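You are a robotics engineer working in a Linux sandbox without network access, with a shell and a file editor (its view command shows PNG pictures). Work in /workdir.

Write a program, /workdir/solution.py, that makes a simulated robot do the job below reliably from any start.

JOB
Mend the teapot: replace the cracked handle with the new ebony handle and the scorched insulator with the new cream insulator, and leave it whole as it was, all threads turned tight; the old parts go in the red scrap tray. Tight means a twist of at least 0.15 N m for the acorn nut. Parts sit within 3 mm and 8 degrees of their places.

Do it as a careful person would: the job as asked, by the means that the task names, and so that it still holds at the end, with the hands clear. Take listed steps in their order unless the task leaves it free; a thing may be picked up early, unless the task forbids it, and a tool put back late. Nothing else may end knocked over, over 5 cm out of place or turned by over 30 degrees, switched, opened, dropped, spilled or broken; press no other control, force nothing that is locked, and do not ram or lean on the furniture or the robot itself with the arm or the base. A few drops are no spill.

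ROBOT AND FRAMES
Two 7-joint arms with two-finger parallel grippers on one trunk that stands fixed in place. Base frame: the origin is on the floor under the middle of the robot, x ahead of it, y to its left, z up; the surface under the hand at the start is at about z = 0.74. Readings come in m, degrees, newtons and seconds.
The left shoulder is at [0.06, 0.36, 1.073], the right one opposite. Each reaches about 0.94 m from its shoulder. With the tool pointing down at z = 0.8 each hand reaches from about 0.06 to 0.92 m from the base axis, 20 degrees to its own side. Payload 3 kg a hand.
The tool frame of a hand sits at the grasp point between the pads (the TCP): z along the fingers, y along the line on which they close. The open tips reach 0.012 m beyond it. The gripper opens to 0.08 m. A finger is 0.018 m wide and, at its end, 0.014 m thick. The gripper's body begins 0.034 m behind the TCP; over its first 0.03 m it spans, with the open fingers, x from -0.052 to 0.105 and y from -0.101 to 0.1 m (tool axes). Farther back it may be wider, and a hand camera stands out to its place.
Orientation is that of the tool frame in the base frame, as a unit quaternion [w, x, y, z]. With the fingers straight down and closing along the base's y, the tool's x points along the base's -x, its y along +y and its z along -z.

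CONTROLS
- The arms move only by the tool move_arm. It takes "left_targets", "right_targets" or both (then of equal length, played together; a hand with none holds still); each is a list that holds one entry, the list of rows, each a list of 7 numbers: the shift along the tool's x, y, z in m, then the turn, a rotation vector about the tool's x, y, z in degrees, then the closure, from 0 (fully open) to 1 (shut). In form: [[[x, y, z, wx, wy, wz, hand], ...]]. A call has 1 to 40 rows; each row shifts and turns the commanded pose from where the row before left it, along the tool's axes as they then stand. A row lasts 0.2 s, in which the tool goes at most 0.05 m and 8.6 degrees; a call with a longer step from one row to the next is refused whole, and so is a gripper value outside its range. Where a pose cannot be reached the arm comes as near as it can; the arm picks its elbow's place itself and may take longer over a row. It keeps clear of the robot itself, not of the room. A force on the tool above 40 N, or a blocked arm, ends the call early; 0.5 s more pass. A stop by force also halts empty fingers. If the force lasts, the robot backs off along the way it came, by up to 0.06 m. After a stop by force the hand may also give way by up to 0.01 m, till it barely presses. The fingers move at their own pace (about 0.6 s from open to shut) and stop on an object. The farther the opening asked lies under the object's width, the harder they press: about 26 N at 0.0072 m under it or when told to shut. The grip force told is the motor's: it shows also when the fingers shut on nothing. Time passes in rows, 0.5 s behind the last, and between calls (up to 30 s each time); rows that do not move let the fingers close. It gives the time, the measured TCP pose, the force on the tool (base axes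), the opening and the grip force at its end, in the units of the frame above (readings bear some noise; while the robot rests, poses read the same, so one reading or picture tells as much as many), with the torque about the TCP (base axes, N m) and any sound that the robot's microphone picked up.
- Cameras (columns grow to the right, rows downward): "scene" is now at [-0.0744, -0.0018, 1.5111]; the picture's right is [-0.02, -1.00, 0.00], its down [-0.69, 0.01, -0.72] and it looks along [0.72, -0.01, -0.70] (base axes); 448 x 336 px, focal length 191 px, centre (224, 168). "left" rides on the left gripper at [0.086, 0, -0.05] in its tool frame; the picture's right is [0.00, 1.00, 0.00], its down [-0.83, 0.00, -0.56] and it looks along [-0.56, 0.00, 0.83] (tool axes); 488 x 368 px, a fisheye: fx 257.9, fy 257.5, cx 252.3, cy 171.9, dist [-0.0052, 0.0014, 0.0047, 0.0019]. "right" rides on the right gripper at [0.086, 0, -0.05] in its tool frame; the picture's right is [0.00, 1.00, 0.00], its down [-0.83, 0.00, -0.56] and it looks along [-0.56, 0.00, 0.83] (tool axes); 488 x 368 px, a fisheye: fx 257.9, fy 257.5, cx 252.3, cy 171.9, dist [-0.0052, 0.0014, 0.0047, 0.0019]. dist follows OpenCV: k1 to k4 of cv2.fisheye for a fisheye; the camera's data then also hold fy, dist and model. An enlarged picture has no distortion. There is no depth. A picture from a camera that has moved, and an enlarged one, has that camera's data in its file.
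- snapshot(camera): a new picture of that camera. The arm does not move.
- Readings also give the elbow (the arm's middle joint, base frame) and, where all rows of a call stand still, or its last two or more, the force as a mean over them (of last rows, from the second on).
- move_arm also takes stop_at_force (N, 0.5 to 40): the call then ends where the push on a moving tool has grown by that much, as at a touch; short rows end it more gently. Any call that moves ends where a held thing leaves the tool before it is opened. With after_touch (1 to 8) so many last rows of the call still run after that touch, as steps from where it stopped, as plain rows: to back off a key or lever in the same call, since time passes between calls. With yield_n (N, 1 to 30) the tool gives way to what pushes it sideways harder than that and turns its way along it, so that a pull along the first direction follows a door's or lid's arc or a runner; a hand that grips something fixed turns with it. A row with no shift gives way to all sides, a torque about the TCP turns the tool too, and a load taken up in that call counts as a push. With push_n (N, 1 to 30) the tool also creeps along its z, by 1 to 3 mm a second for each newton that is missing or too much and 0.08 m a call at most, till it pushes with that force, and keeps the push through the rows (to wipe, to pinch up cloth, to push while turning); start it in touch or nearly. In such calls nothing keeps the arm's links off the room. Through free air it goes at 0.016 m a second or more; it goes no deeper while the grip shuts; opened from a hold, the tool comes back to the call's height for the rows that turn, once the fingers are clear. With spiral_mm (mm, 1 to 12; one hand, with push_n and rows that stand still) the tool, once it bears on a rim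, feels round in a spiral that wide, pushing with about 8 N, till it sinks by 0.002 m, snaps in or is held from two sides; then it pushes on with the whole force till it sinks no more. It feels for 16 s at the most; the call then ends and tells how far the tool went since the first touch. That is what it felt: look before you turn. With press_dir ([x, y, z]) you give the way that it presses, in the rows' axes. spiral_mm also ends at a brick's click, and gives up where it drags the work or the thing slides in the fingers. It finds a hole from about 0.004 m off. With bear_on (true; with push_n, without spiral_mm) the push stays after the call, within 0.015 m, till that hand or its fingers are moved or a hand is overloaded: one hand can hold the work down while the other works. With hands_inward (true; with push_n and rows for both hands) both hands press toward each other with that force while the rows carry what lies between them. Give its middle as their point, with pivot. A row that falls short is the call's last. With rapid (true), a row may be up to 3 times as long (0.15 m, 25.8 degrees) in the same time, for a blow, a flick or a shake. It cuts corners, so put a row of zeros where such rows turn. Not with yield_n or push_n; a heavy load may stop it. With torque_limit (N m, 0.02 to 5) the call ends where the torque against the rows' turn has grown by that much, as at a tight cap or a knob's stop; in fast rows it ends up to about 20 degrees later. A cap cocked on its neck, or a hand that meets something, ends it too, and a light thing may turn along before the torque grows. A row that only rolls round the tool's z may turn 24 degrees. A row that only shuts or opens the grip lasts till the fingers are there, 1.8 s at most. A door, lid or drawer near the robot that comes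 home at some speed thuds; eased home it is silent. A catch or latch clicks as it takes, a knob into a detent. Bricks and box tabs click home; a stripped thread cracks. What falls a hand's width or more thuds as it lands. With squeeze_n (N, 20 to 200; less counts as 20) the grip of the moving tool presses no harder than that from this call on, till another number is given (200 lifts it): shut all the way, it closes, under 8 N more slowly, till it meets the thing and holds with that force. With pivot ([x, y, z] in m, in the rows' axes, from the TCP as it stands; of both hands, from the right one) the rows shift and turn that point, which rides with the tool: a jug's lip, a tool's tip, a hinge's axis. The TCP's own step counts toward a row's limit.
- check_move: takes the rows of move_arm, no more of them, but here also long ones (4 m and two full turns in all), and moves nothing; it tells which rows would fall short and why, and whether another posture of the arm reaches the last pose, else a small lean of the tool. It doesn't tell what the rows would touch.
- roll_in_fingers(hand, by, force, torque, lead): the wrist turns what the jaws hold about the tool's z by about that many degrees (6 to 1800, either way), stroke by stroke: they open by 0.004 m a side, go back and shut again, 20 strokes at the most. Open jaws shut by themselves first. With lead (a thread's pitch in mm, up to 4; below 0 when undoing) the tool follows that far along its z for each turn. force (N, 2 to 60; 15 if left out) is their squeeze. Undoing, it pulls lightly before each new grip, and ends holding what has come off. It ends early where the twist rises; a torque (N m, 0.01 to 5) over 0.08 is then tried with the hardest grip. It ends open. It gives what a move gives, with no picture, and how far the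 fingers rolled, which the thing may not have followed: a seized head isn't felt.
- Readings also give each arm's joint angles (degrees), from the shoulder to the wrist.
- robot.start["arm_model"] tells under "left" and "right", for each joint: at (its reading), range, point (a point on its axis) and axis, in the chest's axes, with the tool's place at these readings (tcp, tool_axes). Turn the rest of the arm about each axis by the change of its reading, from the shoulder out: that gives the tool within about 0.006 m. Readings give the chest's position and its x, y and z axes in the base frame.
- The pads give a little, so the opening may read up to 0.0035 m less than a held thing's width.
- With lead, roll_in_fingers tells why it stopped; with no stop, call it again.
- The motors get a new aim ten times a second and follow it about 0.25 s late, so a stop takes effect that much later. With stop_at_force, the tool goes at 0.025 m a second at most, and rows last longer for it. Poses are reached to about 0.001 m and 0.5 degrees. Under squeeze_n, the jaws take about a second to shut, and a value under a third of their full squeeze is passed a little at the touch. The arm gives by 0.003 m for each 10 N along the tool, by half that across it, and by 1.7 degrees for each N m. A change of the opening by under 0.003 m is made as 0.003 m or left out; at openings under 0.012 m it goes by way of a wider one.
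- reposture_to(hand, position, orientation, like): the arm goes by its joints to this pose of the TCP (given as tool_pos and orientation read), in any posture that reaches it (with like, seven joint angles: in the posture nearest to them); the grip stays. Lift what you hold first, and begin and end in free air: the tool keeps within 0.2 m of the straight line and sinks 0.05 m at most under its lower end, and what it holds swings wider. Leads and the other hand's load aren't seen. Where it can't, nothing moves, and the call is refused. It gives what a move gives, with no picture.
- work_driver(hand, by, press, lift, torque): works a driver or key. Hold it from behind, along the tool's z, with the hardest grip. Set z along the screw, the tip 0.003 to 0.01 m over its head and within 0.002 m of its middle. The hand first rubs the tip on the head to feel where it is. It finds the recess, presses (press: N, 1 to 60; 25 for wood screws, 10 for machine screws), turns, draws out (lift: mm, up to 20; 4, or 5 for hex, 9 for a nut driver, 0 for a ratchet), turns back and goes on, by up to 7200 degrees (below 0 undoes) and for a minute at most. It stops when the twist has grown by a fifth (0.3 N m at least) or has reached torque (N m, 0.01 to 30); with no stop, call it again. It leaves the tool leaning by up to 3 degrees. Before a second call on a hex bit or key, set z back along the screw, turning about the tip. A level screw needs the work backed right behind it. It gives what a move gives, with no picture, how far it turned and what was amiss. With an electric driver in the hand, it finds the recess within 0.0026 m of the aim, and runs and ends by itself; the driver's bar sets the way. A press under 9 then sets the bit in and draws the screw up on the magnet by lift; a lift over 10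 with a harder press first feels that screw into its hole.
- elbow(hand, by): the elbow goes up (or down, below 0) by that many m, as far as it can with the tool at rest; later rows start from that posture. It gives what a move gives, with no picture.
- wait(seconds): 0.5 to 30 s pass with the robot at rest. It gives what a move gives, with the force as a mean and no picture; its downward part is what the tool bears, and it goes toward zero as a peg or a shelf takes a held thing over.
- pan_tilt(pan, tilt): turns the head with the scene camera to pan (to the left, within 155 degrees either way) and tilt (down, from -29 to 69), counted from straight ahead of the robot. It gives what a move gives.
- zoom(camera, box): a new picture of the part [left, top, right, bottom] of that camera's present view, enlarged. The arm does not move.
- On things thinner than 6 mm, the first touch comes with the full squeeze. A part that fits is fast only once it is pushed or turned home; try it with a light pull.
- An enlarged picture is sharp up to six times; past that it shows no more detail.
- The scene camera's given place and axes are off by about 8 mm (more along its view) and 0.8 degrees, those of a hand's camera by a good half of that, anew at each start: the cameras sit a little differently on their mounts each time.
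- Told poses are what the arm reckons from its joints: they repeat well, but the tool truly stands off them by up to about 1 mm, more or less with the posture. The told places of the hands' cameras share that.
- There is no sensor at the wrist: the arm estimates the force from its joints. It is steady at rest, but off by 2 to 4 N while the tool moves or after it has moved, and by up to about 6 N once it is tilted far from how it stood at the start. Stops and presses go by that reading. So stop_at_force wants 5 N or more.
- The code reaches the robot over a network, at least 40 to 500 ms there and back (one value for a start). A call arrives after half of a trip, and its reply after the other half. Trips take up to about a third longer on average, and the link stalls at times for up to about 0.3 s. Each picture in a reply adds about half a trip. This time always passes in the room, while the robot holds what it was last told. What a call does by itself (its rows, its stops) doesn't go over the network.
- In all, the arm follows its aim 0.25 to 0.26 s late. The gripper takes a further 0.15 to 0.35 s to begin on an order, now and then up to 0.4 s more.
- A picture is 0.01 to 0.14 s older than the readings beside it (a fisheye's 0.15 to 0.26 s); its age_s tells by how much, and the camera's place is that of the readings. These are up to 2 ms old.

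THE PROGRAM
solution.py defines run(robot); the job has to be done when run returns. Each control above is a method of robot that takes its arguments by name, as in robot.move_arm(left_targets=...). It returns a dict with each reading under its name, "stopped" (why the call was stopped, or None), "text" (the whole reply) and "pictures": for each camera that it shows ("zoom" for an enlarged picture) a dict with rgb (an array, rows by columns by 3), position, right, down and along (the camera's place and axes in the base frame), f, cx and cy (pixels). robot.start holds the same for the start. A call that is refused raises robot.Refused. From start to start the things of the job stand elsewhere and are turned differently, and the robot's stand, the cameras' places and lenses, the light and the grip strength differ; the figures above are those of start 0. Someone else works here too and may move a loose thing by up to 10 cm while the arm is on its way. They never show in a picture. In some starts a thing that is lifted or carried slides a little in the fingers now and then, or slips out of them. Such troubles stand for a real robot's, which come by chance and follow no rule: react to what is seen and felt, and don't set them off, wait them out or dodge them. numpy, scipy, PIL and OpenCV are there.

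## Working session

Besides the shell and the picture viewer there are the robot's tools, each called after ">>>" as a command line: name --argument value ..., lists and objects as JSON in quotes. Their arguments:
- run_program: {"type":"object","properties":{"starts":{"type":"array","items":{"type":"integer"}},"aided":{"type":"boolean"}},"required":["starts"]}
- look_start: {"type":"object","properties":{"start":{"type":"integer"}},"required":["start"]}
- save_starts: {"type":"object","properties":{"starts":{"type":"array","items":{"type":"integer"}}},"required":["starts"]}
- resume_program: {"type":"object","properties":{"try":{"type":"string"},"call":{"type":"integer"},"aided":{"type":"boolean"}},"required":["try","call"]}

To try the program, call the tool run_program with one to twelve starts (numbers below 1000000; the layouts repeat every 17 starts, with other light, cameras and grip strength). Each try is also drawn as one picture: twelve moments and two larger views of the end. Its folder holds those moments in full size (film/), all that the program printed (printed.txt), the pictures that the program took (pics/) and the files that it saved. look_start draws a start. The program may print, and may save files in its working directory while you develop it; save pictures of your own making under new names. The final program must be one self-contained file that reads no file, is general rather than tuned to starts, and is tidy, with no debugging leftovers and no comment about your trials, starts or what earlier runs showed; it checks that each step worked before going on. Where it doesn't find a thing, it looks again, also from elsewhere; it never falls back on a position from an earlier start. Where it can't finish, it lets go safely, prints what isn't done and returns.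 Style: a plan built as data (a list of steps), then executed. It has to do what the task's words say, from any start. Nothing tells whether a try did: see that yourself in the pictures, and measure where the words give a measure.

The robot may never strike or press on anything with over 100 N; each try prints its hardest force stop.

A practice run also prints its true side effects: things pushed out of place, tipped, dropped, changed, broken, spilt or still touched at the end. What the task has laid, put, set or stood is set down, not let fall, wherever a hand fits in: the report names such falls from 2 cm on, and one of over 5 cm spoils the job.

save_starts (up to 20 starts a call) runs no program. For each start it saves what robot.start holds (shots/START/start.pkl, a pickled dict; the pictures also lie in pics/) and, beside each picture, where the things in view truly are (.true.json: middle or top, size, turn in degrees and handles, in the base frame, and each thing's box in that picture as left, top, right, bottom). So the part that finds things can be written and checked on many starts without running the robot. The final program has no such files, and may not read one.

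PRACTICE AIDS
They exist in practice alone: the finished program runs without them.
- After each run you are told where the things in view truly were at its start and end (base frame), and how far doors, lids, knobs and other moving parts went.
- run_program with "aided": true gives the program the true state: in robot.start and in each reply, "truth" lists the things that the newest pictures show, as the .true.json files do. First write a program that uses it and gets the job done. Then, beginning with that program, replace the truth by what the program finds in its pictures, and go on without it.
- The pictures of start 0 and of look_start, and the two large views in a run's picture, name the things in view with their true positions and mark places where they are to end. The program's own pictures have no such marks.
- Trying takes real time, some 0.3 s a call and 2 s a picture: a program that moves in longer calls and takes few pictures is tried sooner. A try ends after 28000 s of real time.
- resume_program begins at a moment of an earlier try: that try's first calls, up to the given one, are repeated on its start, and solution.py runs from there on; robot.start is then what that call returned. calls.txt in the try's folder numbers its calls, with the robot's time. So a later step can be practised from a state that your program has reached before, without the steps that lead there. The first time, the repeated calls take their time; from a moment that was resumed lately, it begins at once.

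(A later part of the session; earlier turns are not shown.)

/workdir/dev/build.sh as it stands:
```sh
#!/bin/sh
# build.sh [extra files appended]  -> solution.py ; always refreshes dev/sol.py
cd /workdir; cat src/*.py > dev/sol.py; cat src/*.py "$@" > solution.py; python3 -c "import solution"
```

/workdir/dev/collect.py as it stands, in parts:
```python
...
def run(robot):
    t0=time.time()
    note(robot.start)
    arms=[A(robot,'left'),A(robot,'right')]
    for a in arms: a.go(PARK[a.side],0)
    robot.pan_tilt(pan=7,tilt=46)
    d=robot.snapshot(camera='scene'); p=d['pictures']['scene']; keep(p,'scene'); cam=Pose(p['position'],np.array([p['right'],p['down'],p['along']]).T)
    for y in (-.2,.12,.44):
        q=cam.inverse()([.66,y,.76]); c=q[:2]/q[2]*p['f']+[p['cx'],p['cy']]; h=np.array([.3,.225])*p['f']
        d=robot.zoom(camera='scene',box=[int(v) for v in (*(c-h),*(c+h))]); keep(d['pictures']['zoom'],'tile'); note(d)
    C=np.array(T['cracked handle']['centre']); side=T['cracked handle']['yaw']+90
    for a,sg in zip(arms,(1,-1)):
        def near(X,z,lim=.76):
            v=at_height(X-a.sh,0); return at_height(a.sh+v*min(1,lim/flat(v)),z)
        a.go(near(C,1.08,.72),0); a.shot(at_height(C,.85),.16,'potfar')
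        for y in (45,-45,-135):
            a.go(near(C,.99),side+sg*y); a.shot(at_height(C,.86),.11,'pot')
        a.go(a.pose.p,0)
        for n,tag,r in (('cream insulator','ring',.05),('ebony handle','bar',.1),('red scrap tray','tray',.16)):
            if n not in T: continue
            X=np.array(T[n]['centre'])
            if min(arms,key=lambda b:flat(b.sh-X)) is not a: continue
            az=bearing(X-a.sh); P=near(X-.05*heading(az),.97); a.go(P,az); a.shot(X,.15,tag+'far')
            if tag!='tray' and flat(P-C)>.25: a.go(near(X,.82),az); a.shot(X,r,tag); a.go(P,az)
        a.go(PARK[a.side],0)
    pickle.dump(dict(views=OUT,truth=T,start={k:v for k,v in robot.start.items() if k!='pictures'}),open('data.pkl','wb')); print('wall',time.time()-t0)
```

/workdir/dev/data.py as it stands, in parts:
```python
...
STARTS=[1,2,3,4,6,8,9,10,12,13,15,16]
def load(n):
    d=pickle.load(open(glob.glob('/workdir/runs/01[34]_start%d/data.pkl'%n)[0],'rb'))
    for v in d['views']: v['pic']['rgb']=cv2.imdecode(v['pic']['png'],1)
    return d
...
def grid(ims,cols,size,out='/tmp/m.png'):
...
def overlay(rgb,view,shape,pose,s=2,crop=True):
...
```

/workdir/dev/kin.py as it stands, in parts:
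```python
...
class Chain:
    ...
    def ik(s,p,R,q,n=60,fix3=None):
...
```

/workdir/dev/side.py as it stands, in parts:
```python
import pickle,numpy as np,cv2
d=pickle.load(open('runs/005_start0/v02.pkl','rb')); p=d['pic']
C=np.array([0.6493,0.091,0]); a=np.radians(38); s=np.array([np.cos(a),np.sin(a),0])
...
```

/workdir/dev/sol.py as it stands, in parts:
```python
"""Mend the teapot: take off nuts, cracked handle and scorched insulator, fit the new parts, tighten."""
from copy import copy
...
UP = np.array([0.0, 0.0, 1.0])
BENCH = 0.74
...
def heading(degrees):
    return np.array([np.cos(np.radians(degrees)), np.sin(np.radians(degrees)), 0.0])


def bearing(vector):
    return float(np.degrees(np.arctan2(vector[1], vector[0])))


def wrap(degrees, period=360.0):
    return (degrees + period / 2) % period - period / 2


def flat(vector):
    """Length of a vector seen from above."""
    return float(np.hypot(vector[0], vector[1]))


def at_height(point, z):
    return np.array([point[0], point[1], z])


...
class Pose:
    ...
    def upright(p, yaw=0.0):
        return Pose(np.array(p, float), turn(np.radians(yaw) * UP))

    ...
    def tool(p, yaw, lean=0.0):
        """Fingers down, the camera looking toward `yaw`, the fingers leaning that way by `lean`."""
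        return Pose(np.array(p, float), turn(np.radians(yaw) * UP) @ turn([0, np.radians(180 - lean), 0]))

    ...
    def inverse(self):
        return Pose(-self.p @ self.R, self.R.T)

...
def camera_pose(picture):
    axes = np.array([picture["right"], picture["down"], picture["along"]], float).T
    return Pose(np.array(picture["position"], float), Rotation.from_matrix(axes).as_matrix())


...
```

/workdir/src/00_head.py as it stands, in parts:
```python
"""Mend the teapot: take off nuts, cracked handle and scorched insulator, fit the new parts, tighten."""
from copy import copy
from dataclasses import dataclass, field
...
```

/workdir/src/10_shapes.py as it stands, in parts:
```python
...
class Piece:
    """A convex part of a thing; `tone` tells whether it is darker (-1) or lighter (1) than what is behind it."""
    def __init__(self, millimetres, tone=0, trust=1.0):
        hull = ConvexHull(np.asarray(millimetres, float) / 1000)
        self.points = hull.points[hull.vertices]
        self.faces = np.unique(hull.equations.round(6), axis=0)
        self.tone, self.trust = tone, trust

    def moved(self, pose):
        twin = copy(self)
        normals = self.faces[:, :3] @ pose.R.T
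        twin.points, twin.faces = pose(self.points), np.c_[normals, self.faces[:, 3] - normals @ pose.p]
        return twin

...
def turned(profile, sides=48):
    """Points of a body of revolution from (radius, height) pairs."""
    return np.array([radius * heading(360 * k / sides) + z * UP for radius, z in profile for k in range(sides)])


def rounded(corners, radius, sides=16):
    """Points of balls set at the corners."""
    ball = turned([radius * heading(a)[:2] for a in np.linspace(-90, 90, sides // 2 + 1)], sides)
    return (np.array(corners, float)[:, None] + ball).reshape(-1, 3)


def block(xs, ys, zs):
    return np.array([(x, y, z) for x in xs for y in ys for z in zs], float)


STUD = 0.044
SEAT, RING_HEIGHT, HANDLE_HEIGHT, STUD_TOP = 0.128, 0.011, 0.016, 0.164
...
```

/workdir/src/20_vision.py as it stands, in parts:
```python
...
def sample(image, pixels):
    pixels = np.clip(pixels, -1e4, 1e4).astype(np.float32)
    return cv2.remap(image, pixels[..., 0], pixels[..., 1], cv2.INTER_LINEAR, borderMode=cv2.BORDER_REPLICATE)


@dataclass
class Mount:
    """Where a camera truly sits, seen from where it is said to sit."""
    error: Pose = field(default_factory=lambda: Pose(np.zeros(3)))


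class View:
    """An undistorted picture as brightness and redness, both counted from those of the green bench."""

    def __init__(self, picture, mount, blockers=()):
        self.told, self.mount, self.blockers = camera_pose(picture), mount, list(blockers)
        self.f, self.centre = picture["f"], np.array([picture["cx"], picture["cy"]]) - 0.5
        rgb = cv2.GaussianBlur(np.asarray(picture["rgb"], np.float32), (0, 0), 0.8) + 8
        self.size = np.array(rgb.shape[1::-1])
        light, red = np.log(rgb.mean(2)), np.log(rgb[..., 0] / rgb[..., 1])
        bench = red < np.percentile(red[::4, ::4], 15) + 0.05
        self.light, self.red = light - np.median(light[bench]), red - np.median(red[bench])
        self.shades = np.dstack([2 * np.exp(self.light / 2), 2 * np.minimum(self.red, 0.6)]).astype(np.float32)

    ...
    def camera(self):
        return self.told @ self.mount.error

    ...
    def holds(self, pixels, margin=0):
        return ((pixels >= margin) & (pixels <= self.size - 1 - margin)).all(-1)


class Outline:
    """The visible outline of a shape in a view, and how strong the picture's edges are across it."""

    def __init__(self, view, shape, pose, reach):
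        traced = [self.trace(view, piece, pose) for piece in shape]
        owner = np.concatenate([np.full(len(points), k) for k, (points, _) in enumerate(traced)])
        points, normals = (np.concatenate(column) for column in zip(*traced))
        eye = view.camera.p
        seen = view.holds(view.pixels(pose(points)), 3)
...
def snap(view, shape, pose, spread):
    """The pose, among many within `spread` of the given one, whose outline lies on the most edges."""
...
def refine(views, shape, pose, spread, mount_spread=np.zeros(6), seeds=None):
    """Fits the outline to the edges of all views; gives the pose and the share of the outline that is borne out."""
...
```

View /tmp/m.png

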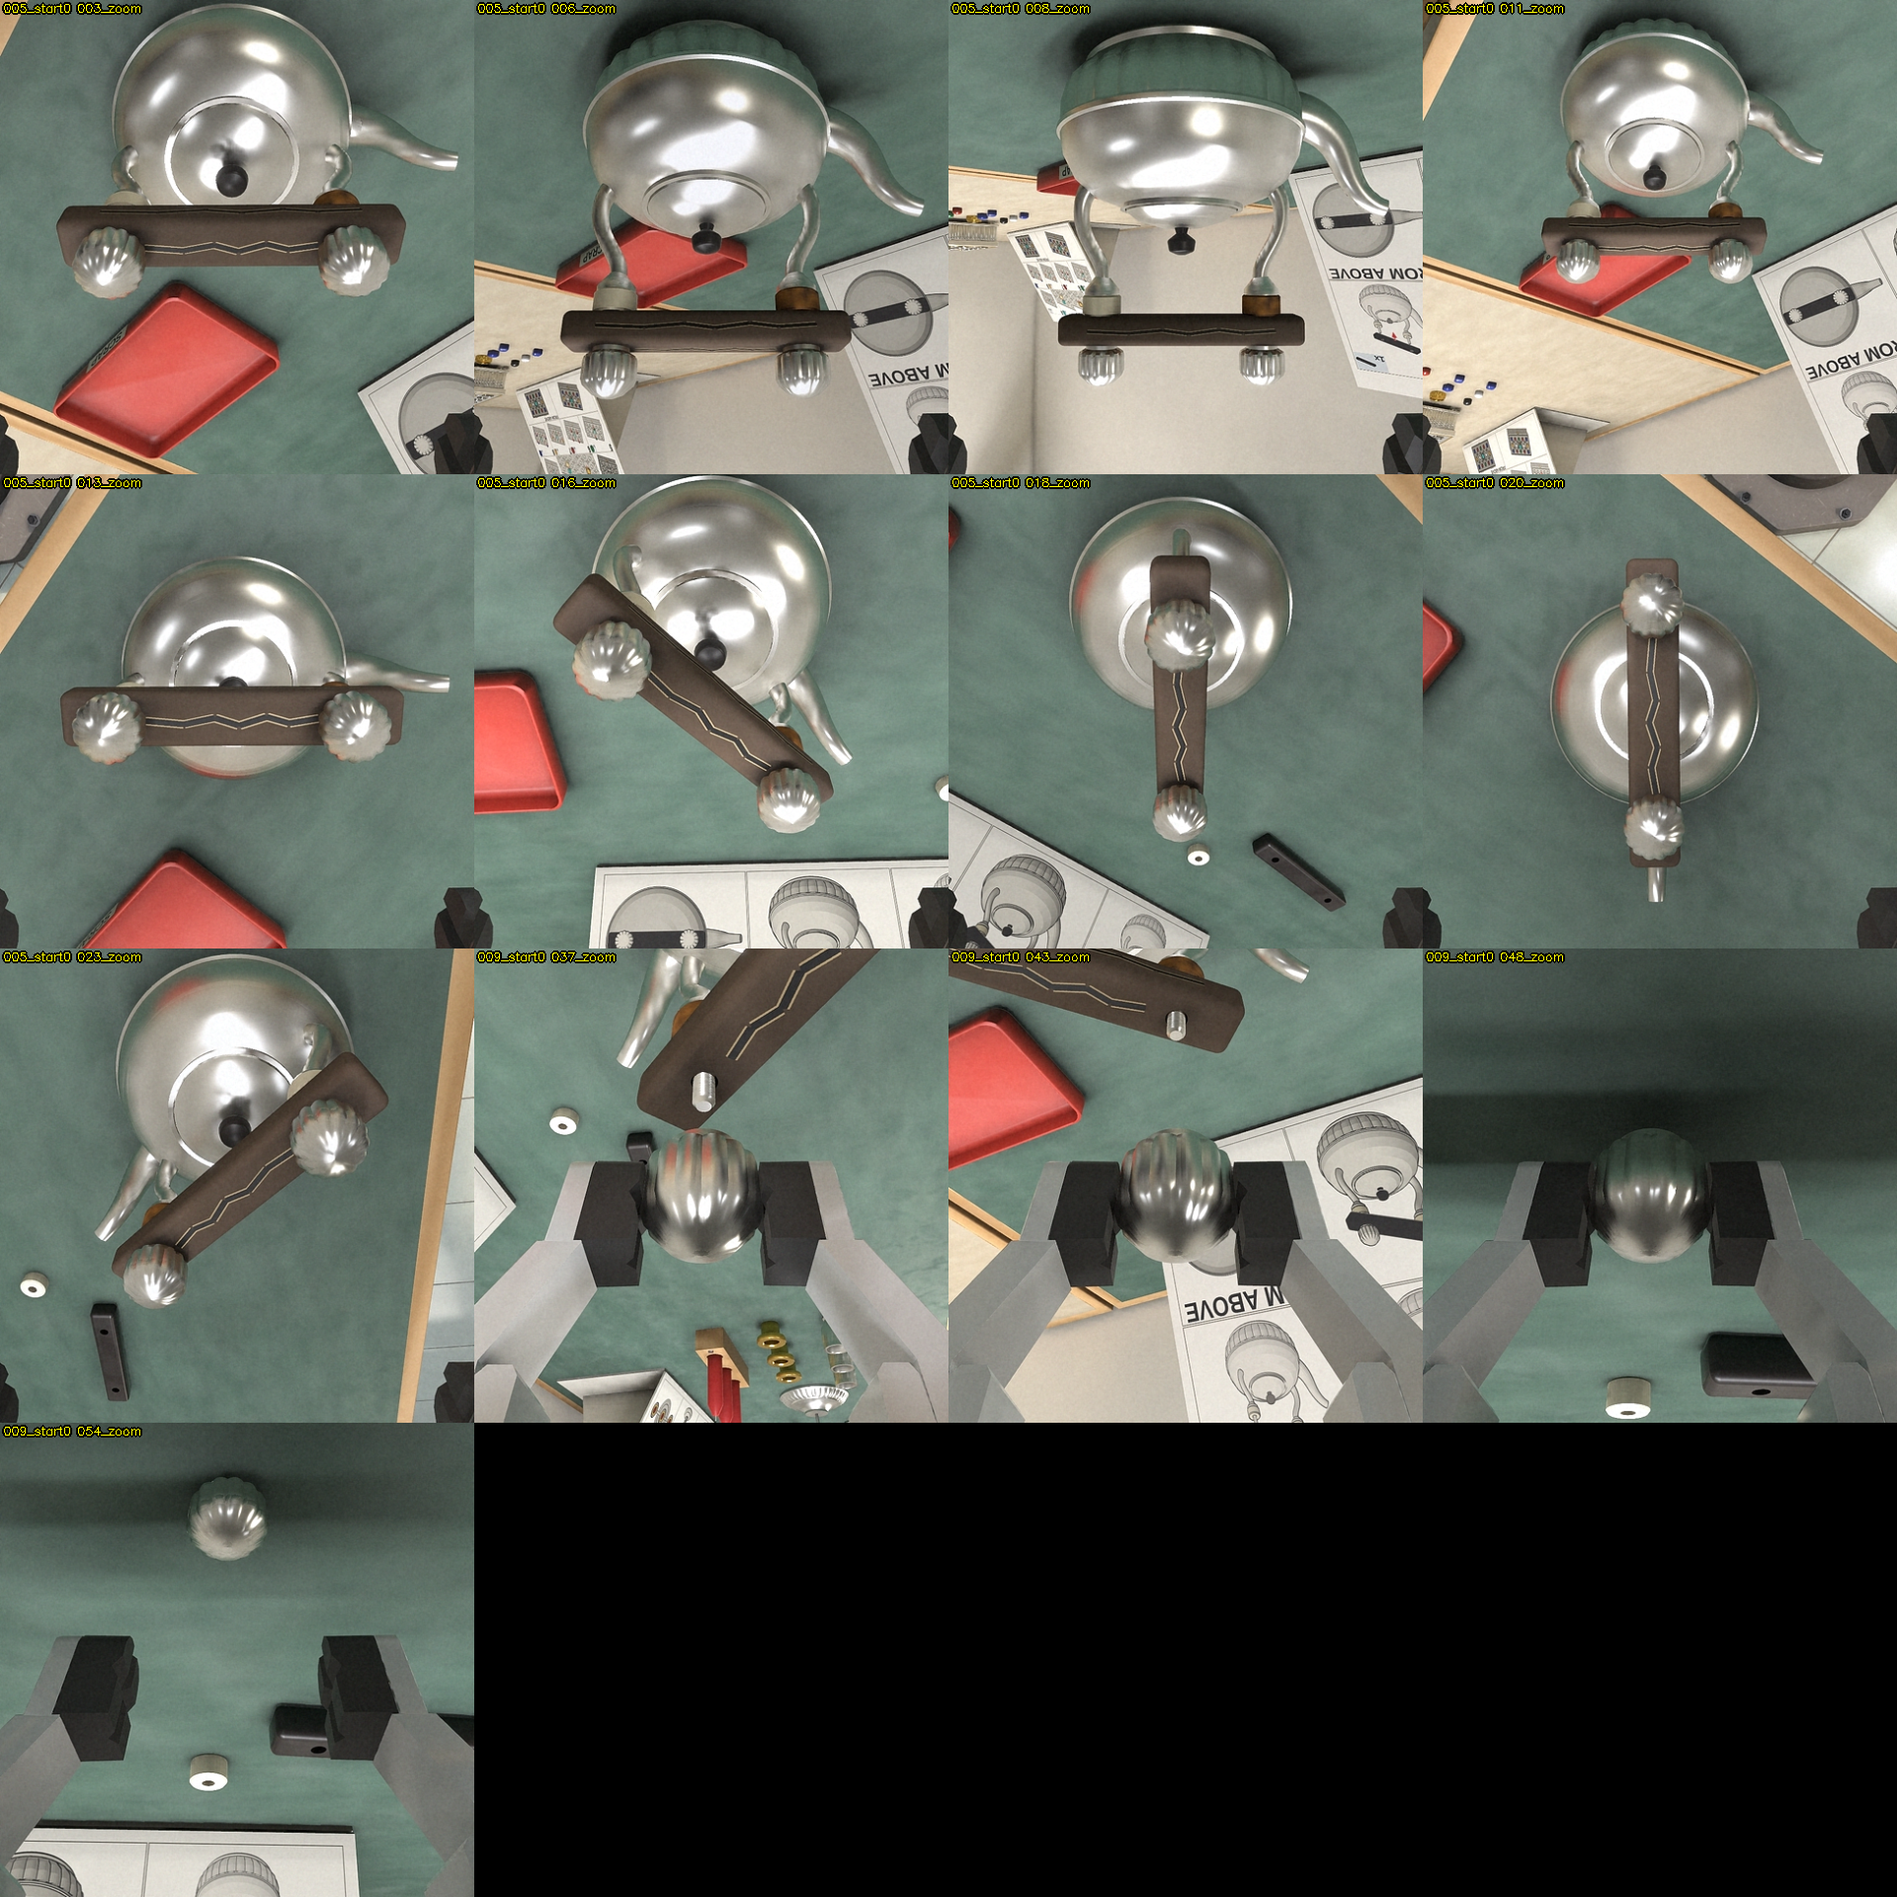

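```bash
cd /workdir
cat > /tmp/c3.py <<'E'
import sys,time; sys.path.insert(0,'/workdir/dev')
from data import *
from sol import *
for n in STARTS[:4]:
    d=load(n)
    for side in ('left','right'):
        V=[x for x in d['views'] if x.get('side')==side]
        A=np.vstack([np.c_[camera_pose(x['pic']).R,np.eye(3)[:,:2]] for x in V]); b=np.concatenate([x['pic']['position']-x['p'] for x in V])
        s=np.linalg.lstsq(A,b,rcond=None)[0]; r=(A@s-b).reshape(-1,3)
        rv=np.array([Rotation.from_matrix((x['R'].T@camera_pose(x['pic']).R)@(V[0]['R'].T@camera_pose(V[0]['pic']).R).T).as_rotvec(degrees=True) for x in V])
        print(n,side,s*1e3,'res',r.std(0)*1e3,'rot',rv.std(0))
for x in load(16)['views']:
    if 'side' in x: sh=np.array([.06,.36 if x['side']=='left' else -.36,0]); print(x['tag'],x['side'],x['joints'],round(wrap(bearing(-x['R'][:,0])-bearing(x['p']-sh))))
import kin
st=pickle.load(open('shots/0/start.pkl','rb')); L=kin.Chain(st,'left'); print(L.range)
for z in (.755,.82,.909,.97):
  for lean in (0,10,20):
    out=[]
    for r in np.arange(.76,.92,.01):
        q,e=L.ik(np.array([.06,.36,0])+r*heading(-18)+z*UP,Pose.tool([0,0,0],-18,lean).R,[-18,40,0,70,0,60,0],fix3=0)
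        if e<5e-4: out.append('%.2f:%d'%(r,q[3]))
    print(z,lean,out[-5:])
E
python3 /tmp/c3.py
```

```text
1 left [  0.079 -43.254 -89.68   -0.248   0.131] res [0.143 0.136 0.113] rot [0.054 0.062 0.056]
1 right [ -0.01  -44.224 -89.537  -0.261   0.771] res [0.065 0.056 0.05 ] rot [0.073 0.045 0.025]
2 left [ -0.088 -43.282 -89.729   0.269  -0.001] res [0.074 0.205 0.282] rot [0.089 0.047 0.047]
2 right [  0.112 -43.203 -89.53    0.74   -0.042] res [0.156 0.235 0.138] rot [0.028 0.063 0.058]
3 left [  0.178 -43.196 -89.582  -0.366  -0.163] res [0.141 0.191 0.205] rot [0.062 0.089 0.05 ]
3 right [  0.162 -43.481 -89.567  -0.748   0.052] res [0.103 0.111 0.218] rot [0.075 0.052 0.015]
4 left [  0.128 -43.323 -89.56   -0.196   0.164] res [0.12  0.136 0.293] rot [0.036 0.05  0.07 ]
4 right [  0.19  -43.478 -89.188  -0.408   0.929] res [0.133 0.172 0.209] rot [0.023 0.019 0.033]
potfar left [7.9, 17.8, 4.3, 93.5, -1.4, 68.8, 12.4] 12
pot left [17.2, 22.2, -6.4, 100.6, 3.0, 57.5, 99.6] 102
pot left [6.8, 22.0, 5.5, 100.9, -2.5, 57.1, 13.4] 12
pot left [-4.2, 22.8, 17.8, 100.9, -8.2, 57.3, -73.3] -78
ringfar left [17.0, 12.1, 16.7, 119.1, -4.6, 49.5, 3.1] 0
barfar left [-4.7, 45.8, -0.9, 64.7, 0.6, 69.7, -0.1] 0
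potfar right [30.0, 33.6, 18.3, 70.8, -10.3, 77.2, 47.7] -43
pot right [32.7, 45.9, 16.4, 63.1, -12.3, 72.5, 48.0] -43
pot right [25.4, 48.3, 29.1, 62.7, -22.3, 74.0, -37.9] 47
pot right [19.3, 51.9, 40.8, 62.0, -31.8, 76.3, -124.1] 137
trayfar right [6.4, 19.9, 13.7, 107.7, -5.9, 53.1, 4.0] 0
[[-164.  164.]
 [ -99.   99.]
 [-164.  164.]
 [   6.  174.]
 [-164.  164.]
 [ -33.  179.]
 [-209.  119.]]
0.755 0 ['0.76:64', '0.77:59', '0.78:53', '0.79:44']
0.755 10 ['0.79:65', '0.80:60', '0.81:54', '0.82:46', '0.83:31']
0.755 20 ['0.81:67', '0.82:63', '0.83:57', '0.84:51', '0.85:42']
0.82 0 ['0.76:68', '0.77:63', '0.78:57', '0.79:51', '0.80:41']
0.82 10 ['0.79:69', '0.80:64', '0.81:59', '0.82:53', '0.83:45']
0.82 20 ['0.82:68', '0.83:63', '0.84:58', '0.85:52', '0.86:43']
0.909 0 ['0.76:68', '0.77:63', '0.78:58', '0.79:51', '0.80:42']
0.909 10 ['0.80:66', '0.81:61', '0.82:55', '0.83:47', '0.84:35']
0.909 20 ['0.83:66', '0.84:61', '0.85:56', '0.86:48', '0.87:37']
0.97 0 ['0.76:65', '0.77:60', '0.78:54', '0.79:45', '0.80:30']
0.97 10 ['0.79:68', '0.80:63', '0.81:58', '0.82:51', '0.83:43']
0.97 20 ['0.83:65', '0.84:60', '0.85:54', '0.86:46', '0.87:31']
```

```bash
cd /workdir
python3 - <<'E'
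s=open('src/10_shapes.py').read()
i=s.index('STUD = 0.044')
s=s[:i]+'''def pipe(knots, trust):
    """A bent rod through (x, z, radius) knots."""
    balls = [rounded([(x, 0, z)], radius) for x, z, radius in knots]
    return [Piece(np.vstack(pair), trust=trust) for pair in zip(balls, balls[1:])]


def border(x, y, z):
    steps = np.linspace(-1, 1, 5)
    return np.vstack([block(x * steps, (-y, y), [z]), block((-x, x), y * steps, [z])])


def placed(shape, pose):
    return [piece.moved(pose) for piece in shape]


@dataclass
class Kind:
    """Sizes are counted from the middle of the underside; a probe is a colour and level points that show it."""
    shape: list
    probes: list
    period: float
    width: float = 0.022
    grip_height: float = 0.0145


STUD, STUD_TOP = 0.044, 0.164
RING_SEAT, HANDLE_SEAT, NUT_SEAT = 0.128, 0.139, 0.155

HANDLE = Kind([Piece(rounded(block((-63, 63), (-7.8, 7.8), (3.2, 12.8)), 3), -1)]
              + [Piece(turned([(3.4, 15.9), (3.4, 16)], 24) + [x, 0, 0], -1) for x in (-44, 44)],
              [("dark", border(56, 4, 12)), ("bench", border(82, 26, 8))], 180)
RING = Kind([Piece(turned([(10, 0), (10, 11)])), Piece(turned([(3.4, 10.9), (3.4, 11)], 24), -1)],
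            [("cream", turned([(6.5, 11)], 12)), ("bench", turned([(21, 5)], 16))], 0, 0.020, 0.0140)
BURNT_RING = Kind(RING.shape, [("burnt", RING.probes[0][1]), RING.probes[1]], 0, 0.020, 0.0140)
NUT = Kind([Piece(turned([(7.5, 0), (10.5, 2), (11.9, 5), (12.1, 14), (10.7, 17.5), (7.2, 20.7), (1, 22)]), trust=0.5)],
           [("silver", turned([(2, 18), (6, 18)], 8)), ("bench", turned([(25, 11)], 16))], 0, 0.024)
TRAY = Kind([Piece(np.vstack([turned([(6, 0), (10, 24)], 16) + c for c in block((-85, 85), (-50, 50), [0])]))],
            [("red", border(82, 46, 14)), ("not red", border(106, 74, 14))], 180)
POST = (pipe([(51, 68, 4.3), (56, 82, 4.3), (53, 97, 4.2), (45, 113, 4)], 0.3)
        + [Piece(turned([(4.5, 118), (8, 123), (9, 128)]) + [44, 0, 0], trust=0.5),
           Piece(turned([(2.9, 128), (2.9, 163.3), (2.3, 164)], 24) + [44, 0, 0])])
POT = Kind([Piece(turned([(45, 0), (60, 15), (68.3, 34), (68.3, 36), (66, 48), (58.5, 63), (46, 74), (34, 80)], 64), trust=0.4),
            Piece(turned([(3.5, 93), (7.4, 98), (7.4, 101), (5, 105.5), (1, 107)]), -1)]
           + pipe([(84, 46, 7), (101, 70, 5.3), (111, 77, 4.8)], 0.3) + POST + placed(POST, Pose.upright((0, 0, 0), 180)),
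           [("silver", turned([(25, 62), (45, 62)], 12)), ("bench", turned([(84, 40)], 24)),
            ("silver", block((98, 104, 110), [0], [72]))], 360, grip_height=0.149)
FINGER = [Piece(block((-10, 10), (-1, 15), (-12, 13))),
          Piece(np.vstack([block((-11, 11), (7, 18), [-8]), block((-12, 12), (13, 40), [-40])]))]


'''
open('src/10_shapes.py','w').write(s)

s=open('src/20_vision.py').read()
s=s.replace('''    def __init__(self, picture, mount, blockers=()):
        self.told, self.mount, self.blockers = camera_pose(picture), mount, list(blockers)
''','''    def __init__(self, picture, mount, told=None, blockers=()):
        self.told, self.mount, self.blockers = told or camera_pose(picture), mount, list(blockers)
''')
s=s.replace('''        return ((pixels >= margin) & (pixels <= self.size - 1 - margin)).all(-1)
''','''        return ((pixels >= margin) & (pixels <= self.size - 1 - margin)).all(-1)

    def showing(self, colour, points, without=()):
        """How well, from 0 to 1, each point shows that colour; 0 where one of the pieces `without` is in the way."""
        image = COLOURS[colour](self.light, self.red).astype(np.float32)
        for piece in [*self.blockers, *without]:
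            if self.camera.inverse()(piece.points)[:, 2].min() > 0.01:
                cv2.fillConvexPoly(image, cv2.convexHull(self.pixels(piece.points).round().astype(np.int32)), 0)
        pixels = self.pixels(points)
        return sample(image, pixels) * self.holds(pixels)
''')
s=s.replace('''@dataclass
class Mount:''','''def ramp(value, none, full):
    return np.clip((value - none) / (full - none), 0, 1)


COLOURS = {
    "bench": lambda light, red: ramp(red, 0.14, 0.08),
    "silver": lambda light, red: ramp(red, 0.05, 0.11) * ramp(red, 0.45, 0.35) * ramp(light, -0.8, -0.4),
    "cream": lambda light, red: ramp(red, -0.04, 0.0) * ramp(red, 0.36, 0.28) * ramp(light, 0.15, 0.35),
    "dark": lambda light, red: ramp(red, 0.06, 0.12) * ramp(red, 0.6, 0.5) * ramp(light, 0.25, -0.1),
    "burnt": lambda light, red: ramp(red, 0.38, 0.48),
    "red": lambda light, red: ramp(red, 0.5, 0.7),
    "not red": lambda light, red: ramp(red, 0.7, 0.5),
}


@dataclass
class Mount:''')
s+='''def settle(views, shape, pose, spread):
    """Finds a thing that is within `spread` of the given pose."""
    return refine(views, shape, snap(views[-1], shape, pose, spread), spread)


CELL = 0.0025


def patch(middle, half_x, half_y):
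    """A grid of points on the bench; x grows with the column and y with the row."""
    xs, ys = np.meshgrid(np.arange(-half_x, half_x, CELL), np.arange(-half_y, half_y, CELL))
    return np.dstack([xs, ys, 0 * xs]) + at_height(middle, BENCH)


def likeliest(views, probes, grid, without=()):
    """The upright pose on the grid that best shows the colours of the probes, and how well, from 0 to 1."""
    charts = [np.max([view.showing(colour, grid + points[0, 2] / 1000 * UP, without) for view in views], axis=0)
              for colour, points in probes]
    half = int(max(np.linalg.norm(points[:, :2], axis=1).max() for _, points in probes) / 1000 / CELL) + 1
    best = (Pose(grid[0, 0]), 0.0)
    for yaw in range(0, 360, 6) if half > 16 else [0]:
        score = 1.0
        for chart, (_, points) in zip(charts, probes):
            cells = np.rint(Pose.upright((0, 0, 0), yaw)(points) / 1000 / CELL).astype(int) + half
            stencil = np.zeros((2 * half + 1, 2 * half + 1), np.float32)
            np.add.at(stencil, (cells[:, 1], cells[:, 0]), 1 / len(cells))
            score = score * cv2.filter2D(chart, -1, stencil, borderType=cv2.BORDER_CONSTANT)
        _, top, _, (column, row) = cv2.minMaxLoc(cv2.GaussianBlur(score, (0, 0), 0.4 + half / 40))
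        if top > best[1]:
            best = (Pose.upright(grid[row, column], yaw), top)
    return best


'''
open('src/20_vision.py','w').write(s)
E
cat > /tmp/c4.py <<'E'
import sys,time; sys.path.insert(0,'/workdir/dev')
from data import *
from sol import *
FULL=POT.shape+placed(HANDLE.shape,Pose.upright([0,0,.139]))+[p for x in (STUD,-STUD) for K,z in ((RING,RING_SEAT),(NUT,NUT_SEAT)) for p in placed(K.shape,Pose.upright([x,0,z]))]
PP=POT.probes+[("dark",block((-60,-22,-10,0,10,22,60),(-3,3),[150])),("silver",block((-46,-42,42,46),(-2,2),[172]))]
G=patch([.68,.1],.38,.62)
for n in STARTS:
    d=load(n); T=d['truth']; V=[View(x['pic'],Mount()) for x in d['views'] if x['tag']=='tile']; t=time.time()
    P,s=likeliest(V,PP,G); h=T['cracked handle']
    v=max(V,key=lambda v:-np.abs(v.pixels(P.p)-v.size/2).max()); P2,q=settle([v],FULL,P,[.008,.008,.01,0,0,.1])
    out='%2d pot %.2f q%.2f %3.0f %3.0f'%(n,s,q,flat(P2.p-h['centre'])*1e3,wrap(P2.yaw-h['yaw']-180))
    W=placed(FULL,P2)
    for name,K in (('ebony handle',HANDLE),('cream insulator',RING),('red scrap tray',TRAY)):
        Q,s=likeliest(V,K.probes,G,W); v=max(V,key=lambda v:-np.abs(v.pixels(Q.p)-v.size/2).max()); Q,q=settle([v],K.shape,Q,[.006,.006,0,0,0,.1])
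        h=T.get(name,dict(centre=Q.p,yaw=0)); out+=' | %s %.2f q%.2f %3.0f %3.0f'%(name[:5],s,q,flat(Q.p-h['centre'])*1e3,wrap(Q.yaw-h['yaw'],180))
    print(out,'%.1fs'%(time.time()-t),end=' || ')
    for tag,name,K in (('potfar','cracked handle',Kind(FULL,PP,360)),('barfar','ebony handle',HANDLE),('ringfar','cream insulator',RING),('trayfar','red scrap tray',TRAY)):
        for x in d['views']:
            if x['tag']==tag:
                v=View(x['pic'],Mount()); Q,s=likeliest([v],K.probes,patch(T[name]['centre'],.22,.22)); Q,q=settle([v],K.shape,Q,[.008,.008,.012,0,0,.1]); print(tag[:3],'%.2f q%.2f %2.0f'%(s,q,flat(Q.p-T[name]['centre'])*1e3),end=' ')
    print()
ims=[]
for f in ['005_start0/v01','005_start0/v02']:
    x=pickle.load(open('/workdir/runs/%s.pkl'%f,'rb')); v=View(x['pic'],Mount()); P,q=settle([v],FULL,Pose.upright([.6493,.091,.74],38),[.01,.01,.01,.01,.01,.03]); ims.append(overlay(x['pic']['rgb'],v,FULL,P))
grid(ims,2,600)
E
dev/build.sh; python3 /tmp/c4.py
```

```text
 1 pot 0.60 q0.37  27 -50 | ebony 0.97 q1.00  17  -1 | cream 0.95 q0.90  16  53 | red s 0.95 q0.79  20  -1 3.1s || pot 0.34 q0.21  4 pot 0.47 q0.82  8 bar 0.82 q1.00  2 rin 0.91 q0.91  5 tra 0.97 q0.96  5 
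 2 pot 0.65 q0.82   3  -1 | ebony 1.00 q0.97   9   0 | cream 0.95 q1.00   5  45 | red s 0.95 q0.81   5  -0 3.3s || pot 0.53 q0.87  4 pot 0.50 q0.86  3 bar 0.98 q1.00  5 rin 0.95 q0.87  6 tra 0.98 q0.98  1 
 3 pot 0.64 q0.82   7  -1 | ebony 1.00 q1.00  15  -1 | cream 0.61 q0.37 202  77 | red s 0.96 q0.92   8  -1 3.8s || pot 0.52 q0.86  5 pot 0.58 q0.87  1 bar 0.85 q0.97  5 rin 0.94 q0.91  7 tra 0.98 q0.89  3 
 4 pot 0.61 q0.82  20   0 | ebony 0.99 q0.98  23   1 | cream 0.97 q0.96  24   6 | red s 0.96 q0.90  17   1 3.8s || pot 0.63 q0.81  8 pot 0.67 q0.84  6 bar 0.97 q1.00  7 rin 0.95 q0.96 10 tra 0.99 q0.95  8 
 6 pot 0.64 q0.81  22   1 | ebony 0.98 q1.00  18   1 | cream 0.96 q0.93  16 -80 | red s 0.95 q0.76  19   1 3.8s || pot 0.69 q0.86  2 pot 0.65 q0.77  3 bar 0.97 q1.00  1 rin 0.94 q0.85  6 tra 0.98 q0.98  3 
 8 pot 0.63 q0.86  13  -0 | ebony 0.98 q1.00  14  -0 | cream 0.99 q0.96  14   5 | red s 0.98 q0.95  13   0 4.0s || pot 0.57 q0.82  7 pot 0.52 q0.83  7 bar 0.88 q0.98  6 rin 0.95 q0.86  5 tra 0.99 q0.90  5 
 9 pot 0.60 q0.81   2   0 | ebony 0.99 q1.00   7   0 | cream 0.99 q0.87   7 -70 | red s 0.96 q1.00   4  -0 4.1s || pot 0.50 q0.84  5 pot 0.55 q0.87  5 bar 0.91 q1.00  6 rin 0.93 q0.95  4 tra 0.98 q0.78  8 
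10 pot 0.58 q0.76   9  -0 | ebony 1.00 q0.95  18  -0 | cream 0.98 q0.87  13   5 | red s 0.94 q0.65   3  -1 3.8s || pot 0.44 q0.87  5 pot 0.46 q0.85 15 bar 0.98 q1.00  5 rin 0.92 q0.93  4 tra 0.99 q0.78 15 
12 pot 0.52 q0.81  20   0 | ebony 0.98 q1.00  26   1 | cream 0.96 q0.90  22   5 | red s 0.96 q0.93  28   0 4.0s || pot 0.50 q0.82  9 pot 0.47 q0.82  6 bar 0.95 q1.00  8 rin 0.96 q0.87  8 tra 0.98 q0.94  6 
13 pot 0.59 q0.83  10  -0 | ebony 0.99 q1.00  19  -0 | cream 0.60 q0.48 157 -43 | red s 0.95 q0.81   7  -0 4.0s || pot 0.62 q0.83  1 pot 0.58 q0.85  5 bar 0.88 q0.93  3 rin 0.97 q0.93  3 tra 0.94 q0.94  5 
15 pot 0.60 q0.86  16  -1 | ebony 0.98 q1.00  17  -1 | cream 0.97 q1.00  15 -40 | red s 0.94 q0.86  15  -1 3.9s || pot 0.54 q0.89  3 pot 0.51 q0.82  6 bar 0.97 q1.00  3 rin 0.97 q0.87  3 tra 0.98 q0.97  8 
16 pot 0.56 q0.78  10   2 | ebony 0.98 q1.00  20   0 | cream 0.99 q0.86  14 -89 | red s 0.92 q0.76  19  -0 4.3s || pot 0.57 q0.86  7 pot 0.53 q0.82  4 bar 0.99 q0.75  6 rin 0.95 q0.96  6 tra 0.97 q0.94  9 
```

View /tmp/m.png

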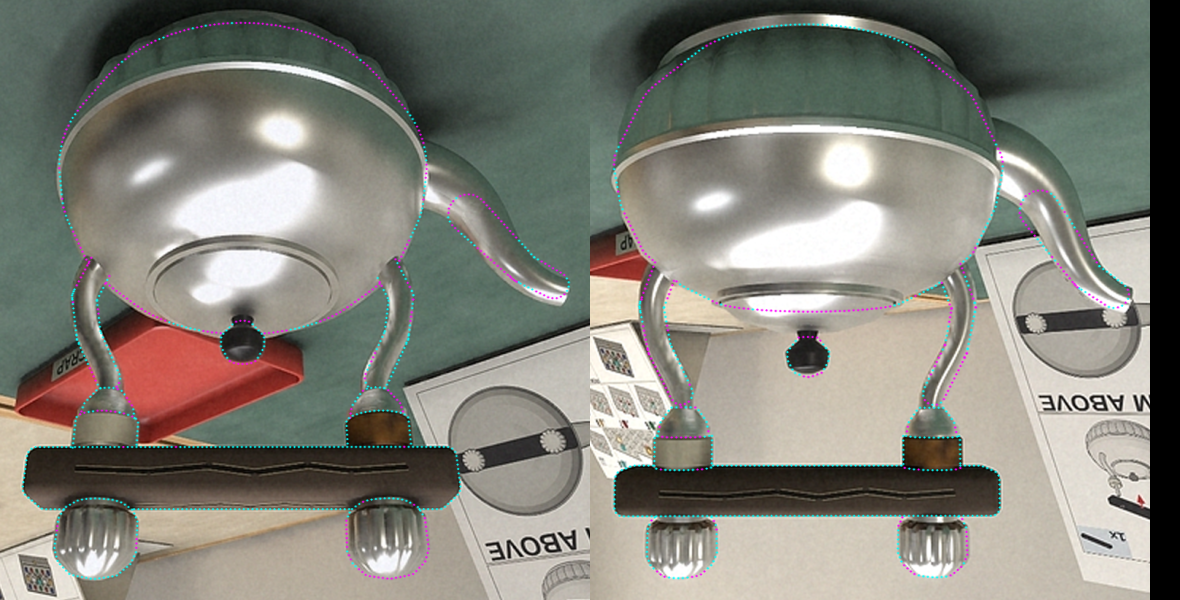

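```bash
cd /workdir && python3 - <<'E'
s=open('src/20_vision.py').read()
i=s.index('def likeliest')
s=s[:i]+'''def guesses(views, kind, grid, without):
    """Upright poses on the grid that show the colours of the probes, with how well they do, the best first."""
    charts = [np.max([view.showing(colour, grid + points[0, 2] / 1000 * UP, without) for view in views], axis=0)
              for colour, points in kind.probes]
    half = int(max(np.linalg.norm(points[:, :2], axis=1).max() for _, points in kind.probes) / 1000 / CELL) + 1
    peaks = []
    for yaw in np.arange(0, max(kind.period, 1), 6):
        score = 1.0
        for chart, (_, points) in zip(charts, kind.probes):
            cells = np.rint(Pose.upright((0, 0, 0), yaw)(points) / 1000 / CELL).astype(int) + half
            stencil = np.zeros((2 * half + 1, 2 * half + 1), np.float32)
            np.add.at(stencil, (cells[:, 1], cells[:, 0]), 1 / len(cells))
            score = score * cv2.filter2D(chart, -1, stencil, borderType=cv2.BORDER_CONSTANT)
        score = np.maximum(cv2.GaussianBlur(score, (0, 0), 0.4 + half / 40), 0) ** (2 / len(charts))
        for _ in range(3):
            _, top, _, cell = cv2.minMaxLoc(score)
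            peaks.append((top, Pose.upright(grid[cell[::-1]], yaw)))
            cv2.circle(score, cell, half, 0, -1)
    kept = []
    for top, pose in sorted(peaks, key=lambda peak: -peak[0]):
        if top > 0.4 and all(flat(pose.p - other.p) > 0.015 or abs(wrap(pose.yaw - other.yaw)) > 15 for _, other in kept):
            kept.append((top, pose))
    return kept[:6]


def spot(views, kind, grid, without=()):
    """Where on the grid a thing of that kind stands, going by colours and outline; None if it is not seen."""
    best, merit = None, 0.42
    for score, guess in guesses(views, kind, grid, without):
        view = min(views, key=lambda v: np.abs(v.pixels(guess.p) / v.size - 0.5).max())
        with suppress(Trouble):
            pose, share = settle([view], kind.shape, guess, [0.007, 0.007, view.mount.doubt, 0, 0, 0.1 * bool(kind.period)])
            if share > 0.55 and score * share > merit:
                best, merit = pose, score * share
    return best


'''
s=s.replace('''    error: Pose = field(default_factory=lambda: Pose(np.zeros(3)))
''','''    error: Pose = field(default_factory=lambda: Pose(np.zeros(3)))
    doubt: float = 0.012
''')
open('src/20_vision.py','w').write(s)
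s=open('src/00_head.py').read()
s=s.replace('from copy import copy','from contextlib import suppress\nfrom copy import copy')
open('src/00_head.py','w').write(s)
s=open('src/10_shapes.py').read()
s=s.replace("turned([(45, 0), (60, 15), (68.3, 34), (68.3, 36), (66, 48), (58.5, 63), (46, 74), (34, 80)], 64)","turned([(51, 0), (63, 12), (68.3, 34), (68.3, 36), (65, 52), (59, 63), (46, 74), (34, 80)], 64)")
s=s.replace("[(84, 46, 7), (101, 70, 5.3), (111, 77, 4.8)]","[(87, 46, 7), (101, 70, 5.3), (111, 77, 4.8)]").replace("(56, 82, 4.3), (53, 97, 4.2), (45, 113, 4)","(55.5, 82, 4.3), (52, 97, 4.2), (44.5, 113, 4)")
open('src/10_shapes.py','w').write(s)
E
cat > dev/t_spot.py <<'E'
import sys,time; sys.path.insert(0,'/workdir/dev')
from data import *
from sol import *
FULL=POT.shape+placed(HANDLE.shape,Pose.upright([0,0,.139]))+[p for x in (STUD,-STUD) for K,z in ((RING,RING_SEAT),(NUT,NUT_SEAT)) for p in placed(K.shape,Pose.upright([x,0,z]))]
PK=Kind(FULL,POT.probes+[("dark",block((-60,-22,-10,0,10,22,60),(-3,3),[150]))],360)
G=patch([.68,.1],.38,.62)
def rep(Q,h,per): return ' none  ' if Q is None else '%3.0f %3.0f'%(flat(Q.p-h['centre'])*1e3,wrap(Q.yaw-h['yaw']-180,per) if per else 0)
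for n in STARTS:
    d=load(n); T=d['truth']; V=[View(x['pic'],Mount()) for x in d['views'] if x['tag']=='tile']; t=time.time()
    P=spot(V,PK,G); out='%2d pot %s'%(n,rep(P,T['cracked handle'],360))
    for name,K in (('ebony handle',HANDLE),('cream insulator',RING),('red scrap tray',TRAY)):
        out+=' | %s %s'%(name[:5],rep(spot(V,K,G,placed(FULL,P) if P else []),T[name],K.period))
    print(out,'%.1fs'%(time.time()-t),end=' || ')
    for tag,name,K in (('potfar','cracked handle',PK),('barfar','ebony handle',HANDLE),('ringfar','cream insulator',RING),('trayfar','red scrap tray',TRAY)):
        for x in d['views']:
            if x['tag']==tag: print(tag[:3],rep(spot([View(x['pic'],Mount())],K,patch(T[name]['centre'],.2,.2)),T[name],K.period),end=' ')
    print()
    if n==1:
        h=T['cracked handle']
        for v in (V[0],View([x for x in d['views'] if x['tag']=='potfar'][0]['pic'],Mount())):
            P,q=settle([v],FULL,Pose.upright(at_height(h['centre'],.74),h['yaw']+180),[.025,.025,.01,0,0,.05]); print(q,[round(float(v.showing(c,P(p/1000)[None]).mean()),2) for c,p in PK.probes])
E
dev/build.sh; python3 dev/t_spot.py
```

```text
 1 pot  19  -1 | ebony  18  -1 | cream  15   0 | red s  15  -0 3.1s || pot   1  -0 pot   8  -1 bar   2   0 rin   6   0 tra   5  -0 
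0.883131836499712 [0.89, 0.78, 0.81, 0.8]
0.8872310895211658 [0.88, 0.62, 1.0, 0.7]
 2 pot   4  -1 | ebony  10   0 | cream   5   0 | red s  17  -0 2.9s || pot   4  -1 pot   3  -0 bar   5   0 rin   7   0 tra   2   0 
 3 pot  12  -0 | ebony  18  -1 | cream  18   0 | red s  10  -1 3.0s || pot   5   0 pot   1   0 bar   5  -0 rin   6   0 tra   3  -0 
 4 pot  16   1 | ebony  16   1 | cream  19   0 | red s  19   0 3.1s || pot   8   1 pot   6  -0 bar   7   0 rin  11   0 tra   8  -1 
 6 pot  21   1 | ebony  17   1 | cream  16   0 | red s  17   1 3.0s || pot   2 180 pot   3 180 bar   1  -1 rin   7   0 tra   1   0 
 8 pot  15  -1 | ebony  10  -0 | cream  17   0 | red s  12   0 3.1s || pot   7  -0 pot   7  -1 bar   5  -0 rin   5   0 tra   6  -0 
 9 pot  11   0 | ebony  13   0 | cream   2   0 | red s   2  -0 3.2s || pot   5   1 pot   5  -0 bar   6   0 rin   4   0 tra   5  -1 
10 pot  10  -0 | ebony  16  -0 | cream  13   0 | red s  15  -0 3.0s || pot   5   1 pot  15   1 bar   5  -0 rin   1   0 tra  15  -0 
12 pot  29   0 | ebony  20   1 | cream  24   0 | red s  14   0 3.1s || pot   9   1 pot   6   1 bar   8   1 rin   8   0 tra   6   0 
13 pot  10  -0 | ebony  24  -0 | cream  none   | red s  16  -1 2.9s || pot   1   0 pot   5   0 bar   3  -0 rin   3   0 tra   5   0 
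15 pot  16  -1 | ebony  17  -1 | cream  15   0 | red s  16  -1 3.0s || pot   3   0 pot   6  -0 bar   3  -0 rin   3   0 tra   8  -0 
16 pot  12   1 | ebony  17   0 | cream  13   0 | red s   9   0 3.0s || pot   7 -179 pot   4   1 bar   6   0 rin   8   0 tra   3   1 
```

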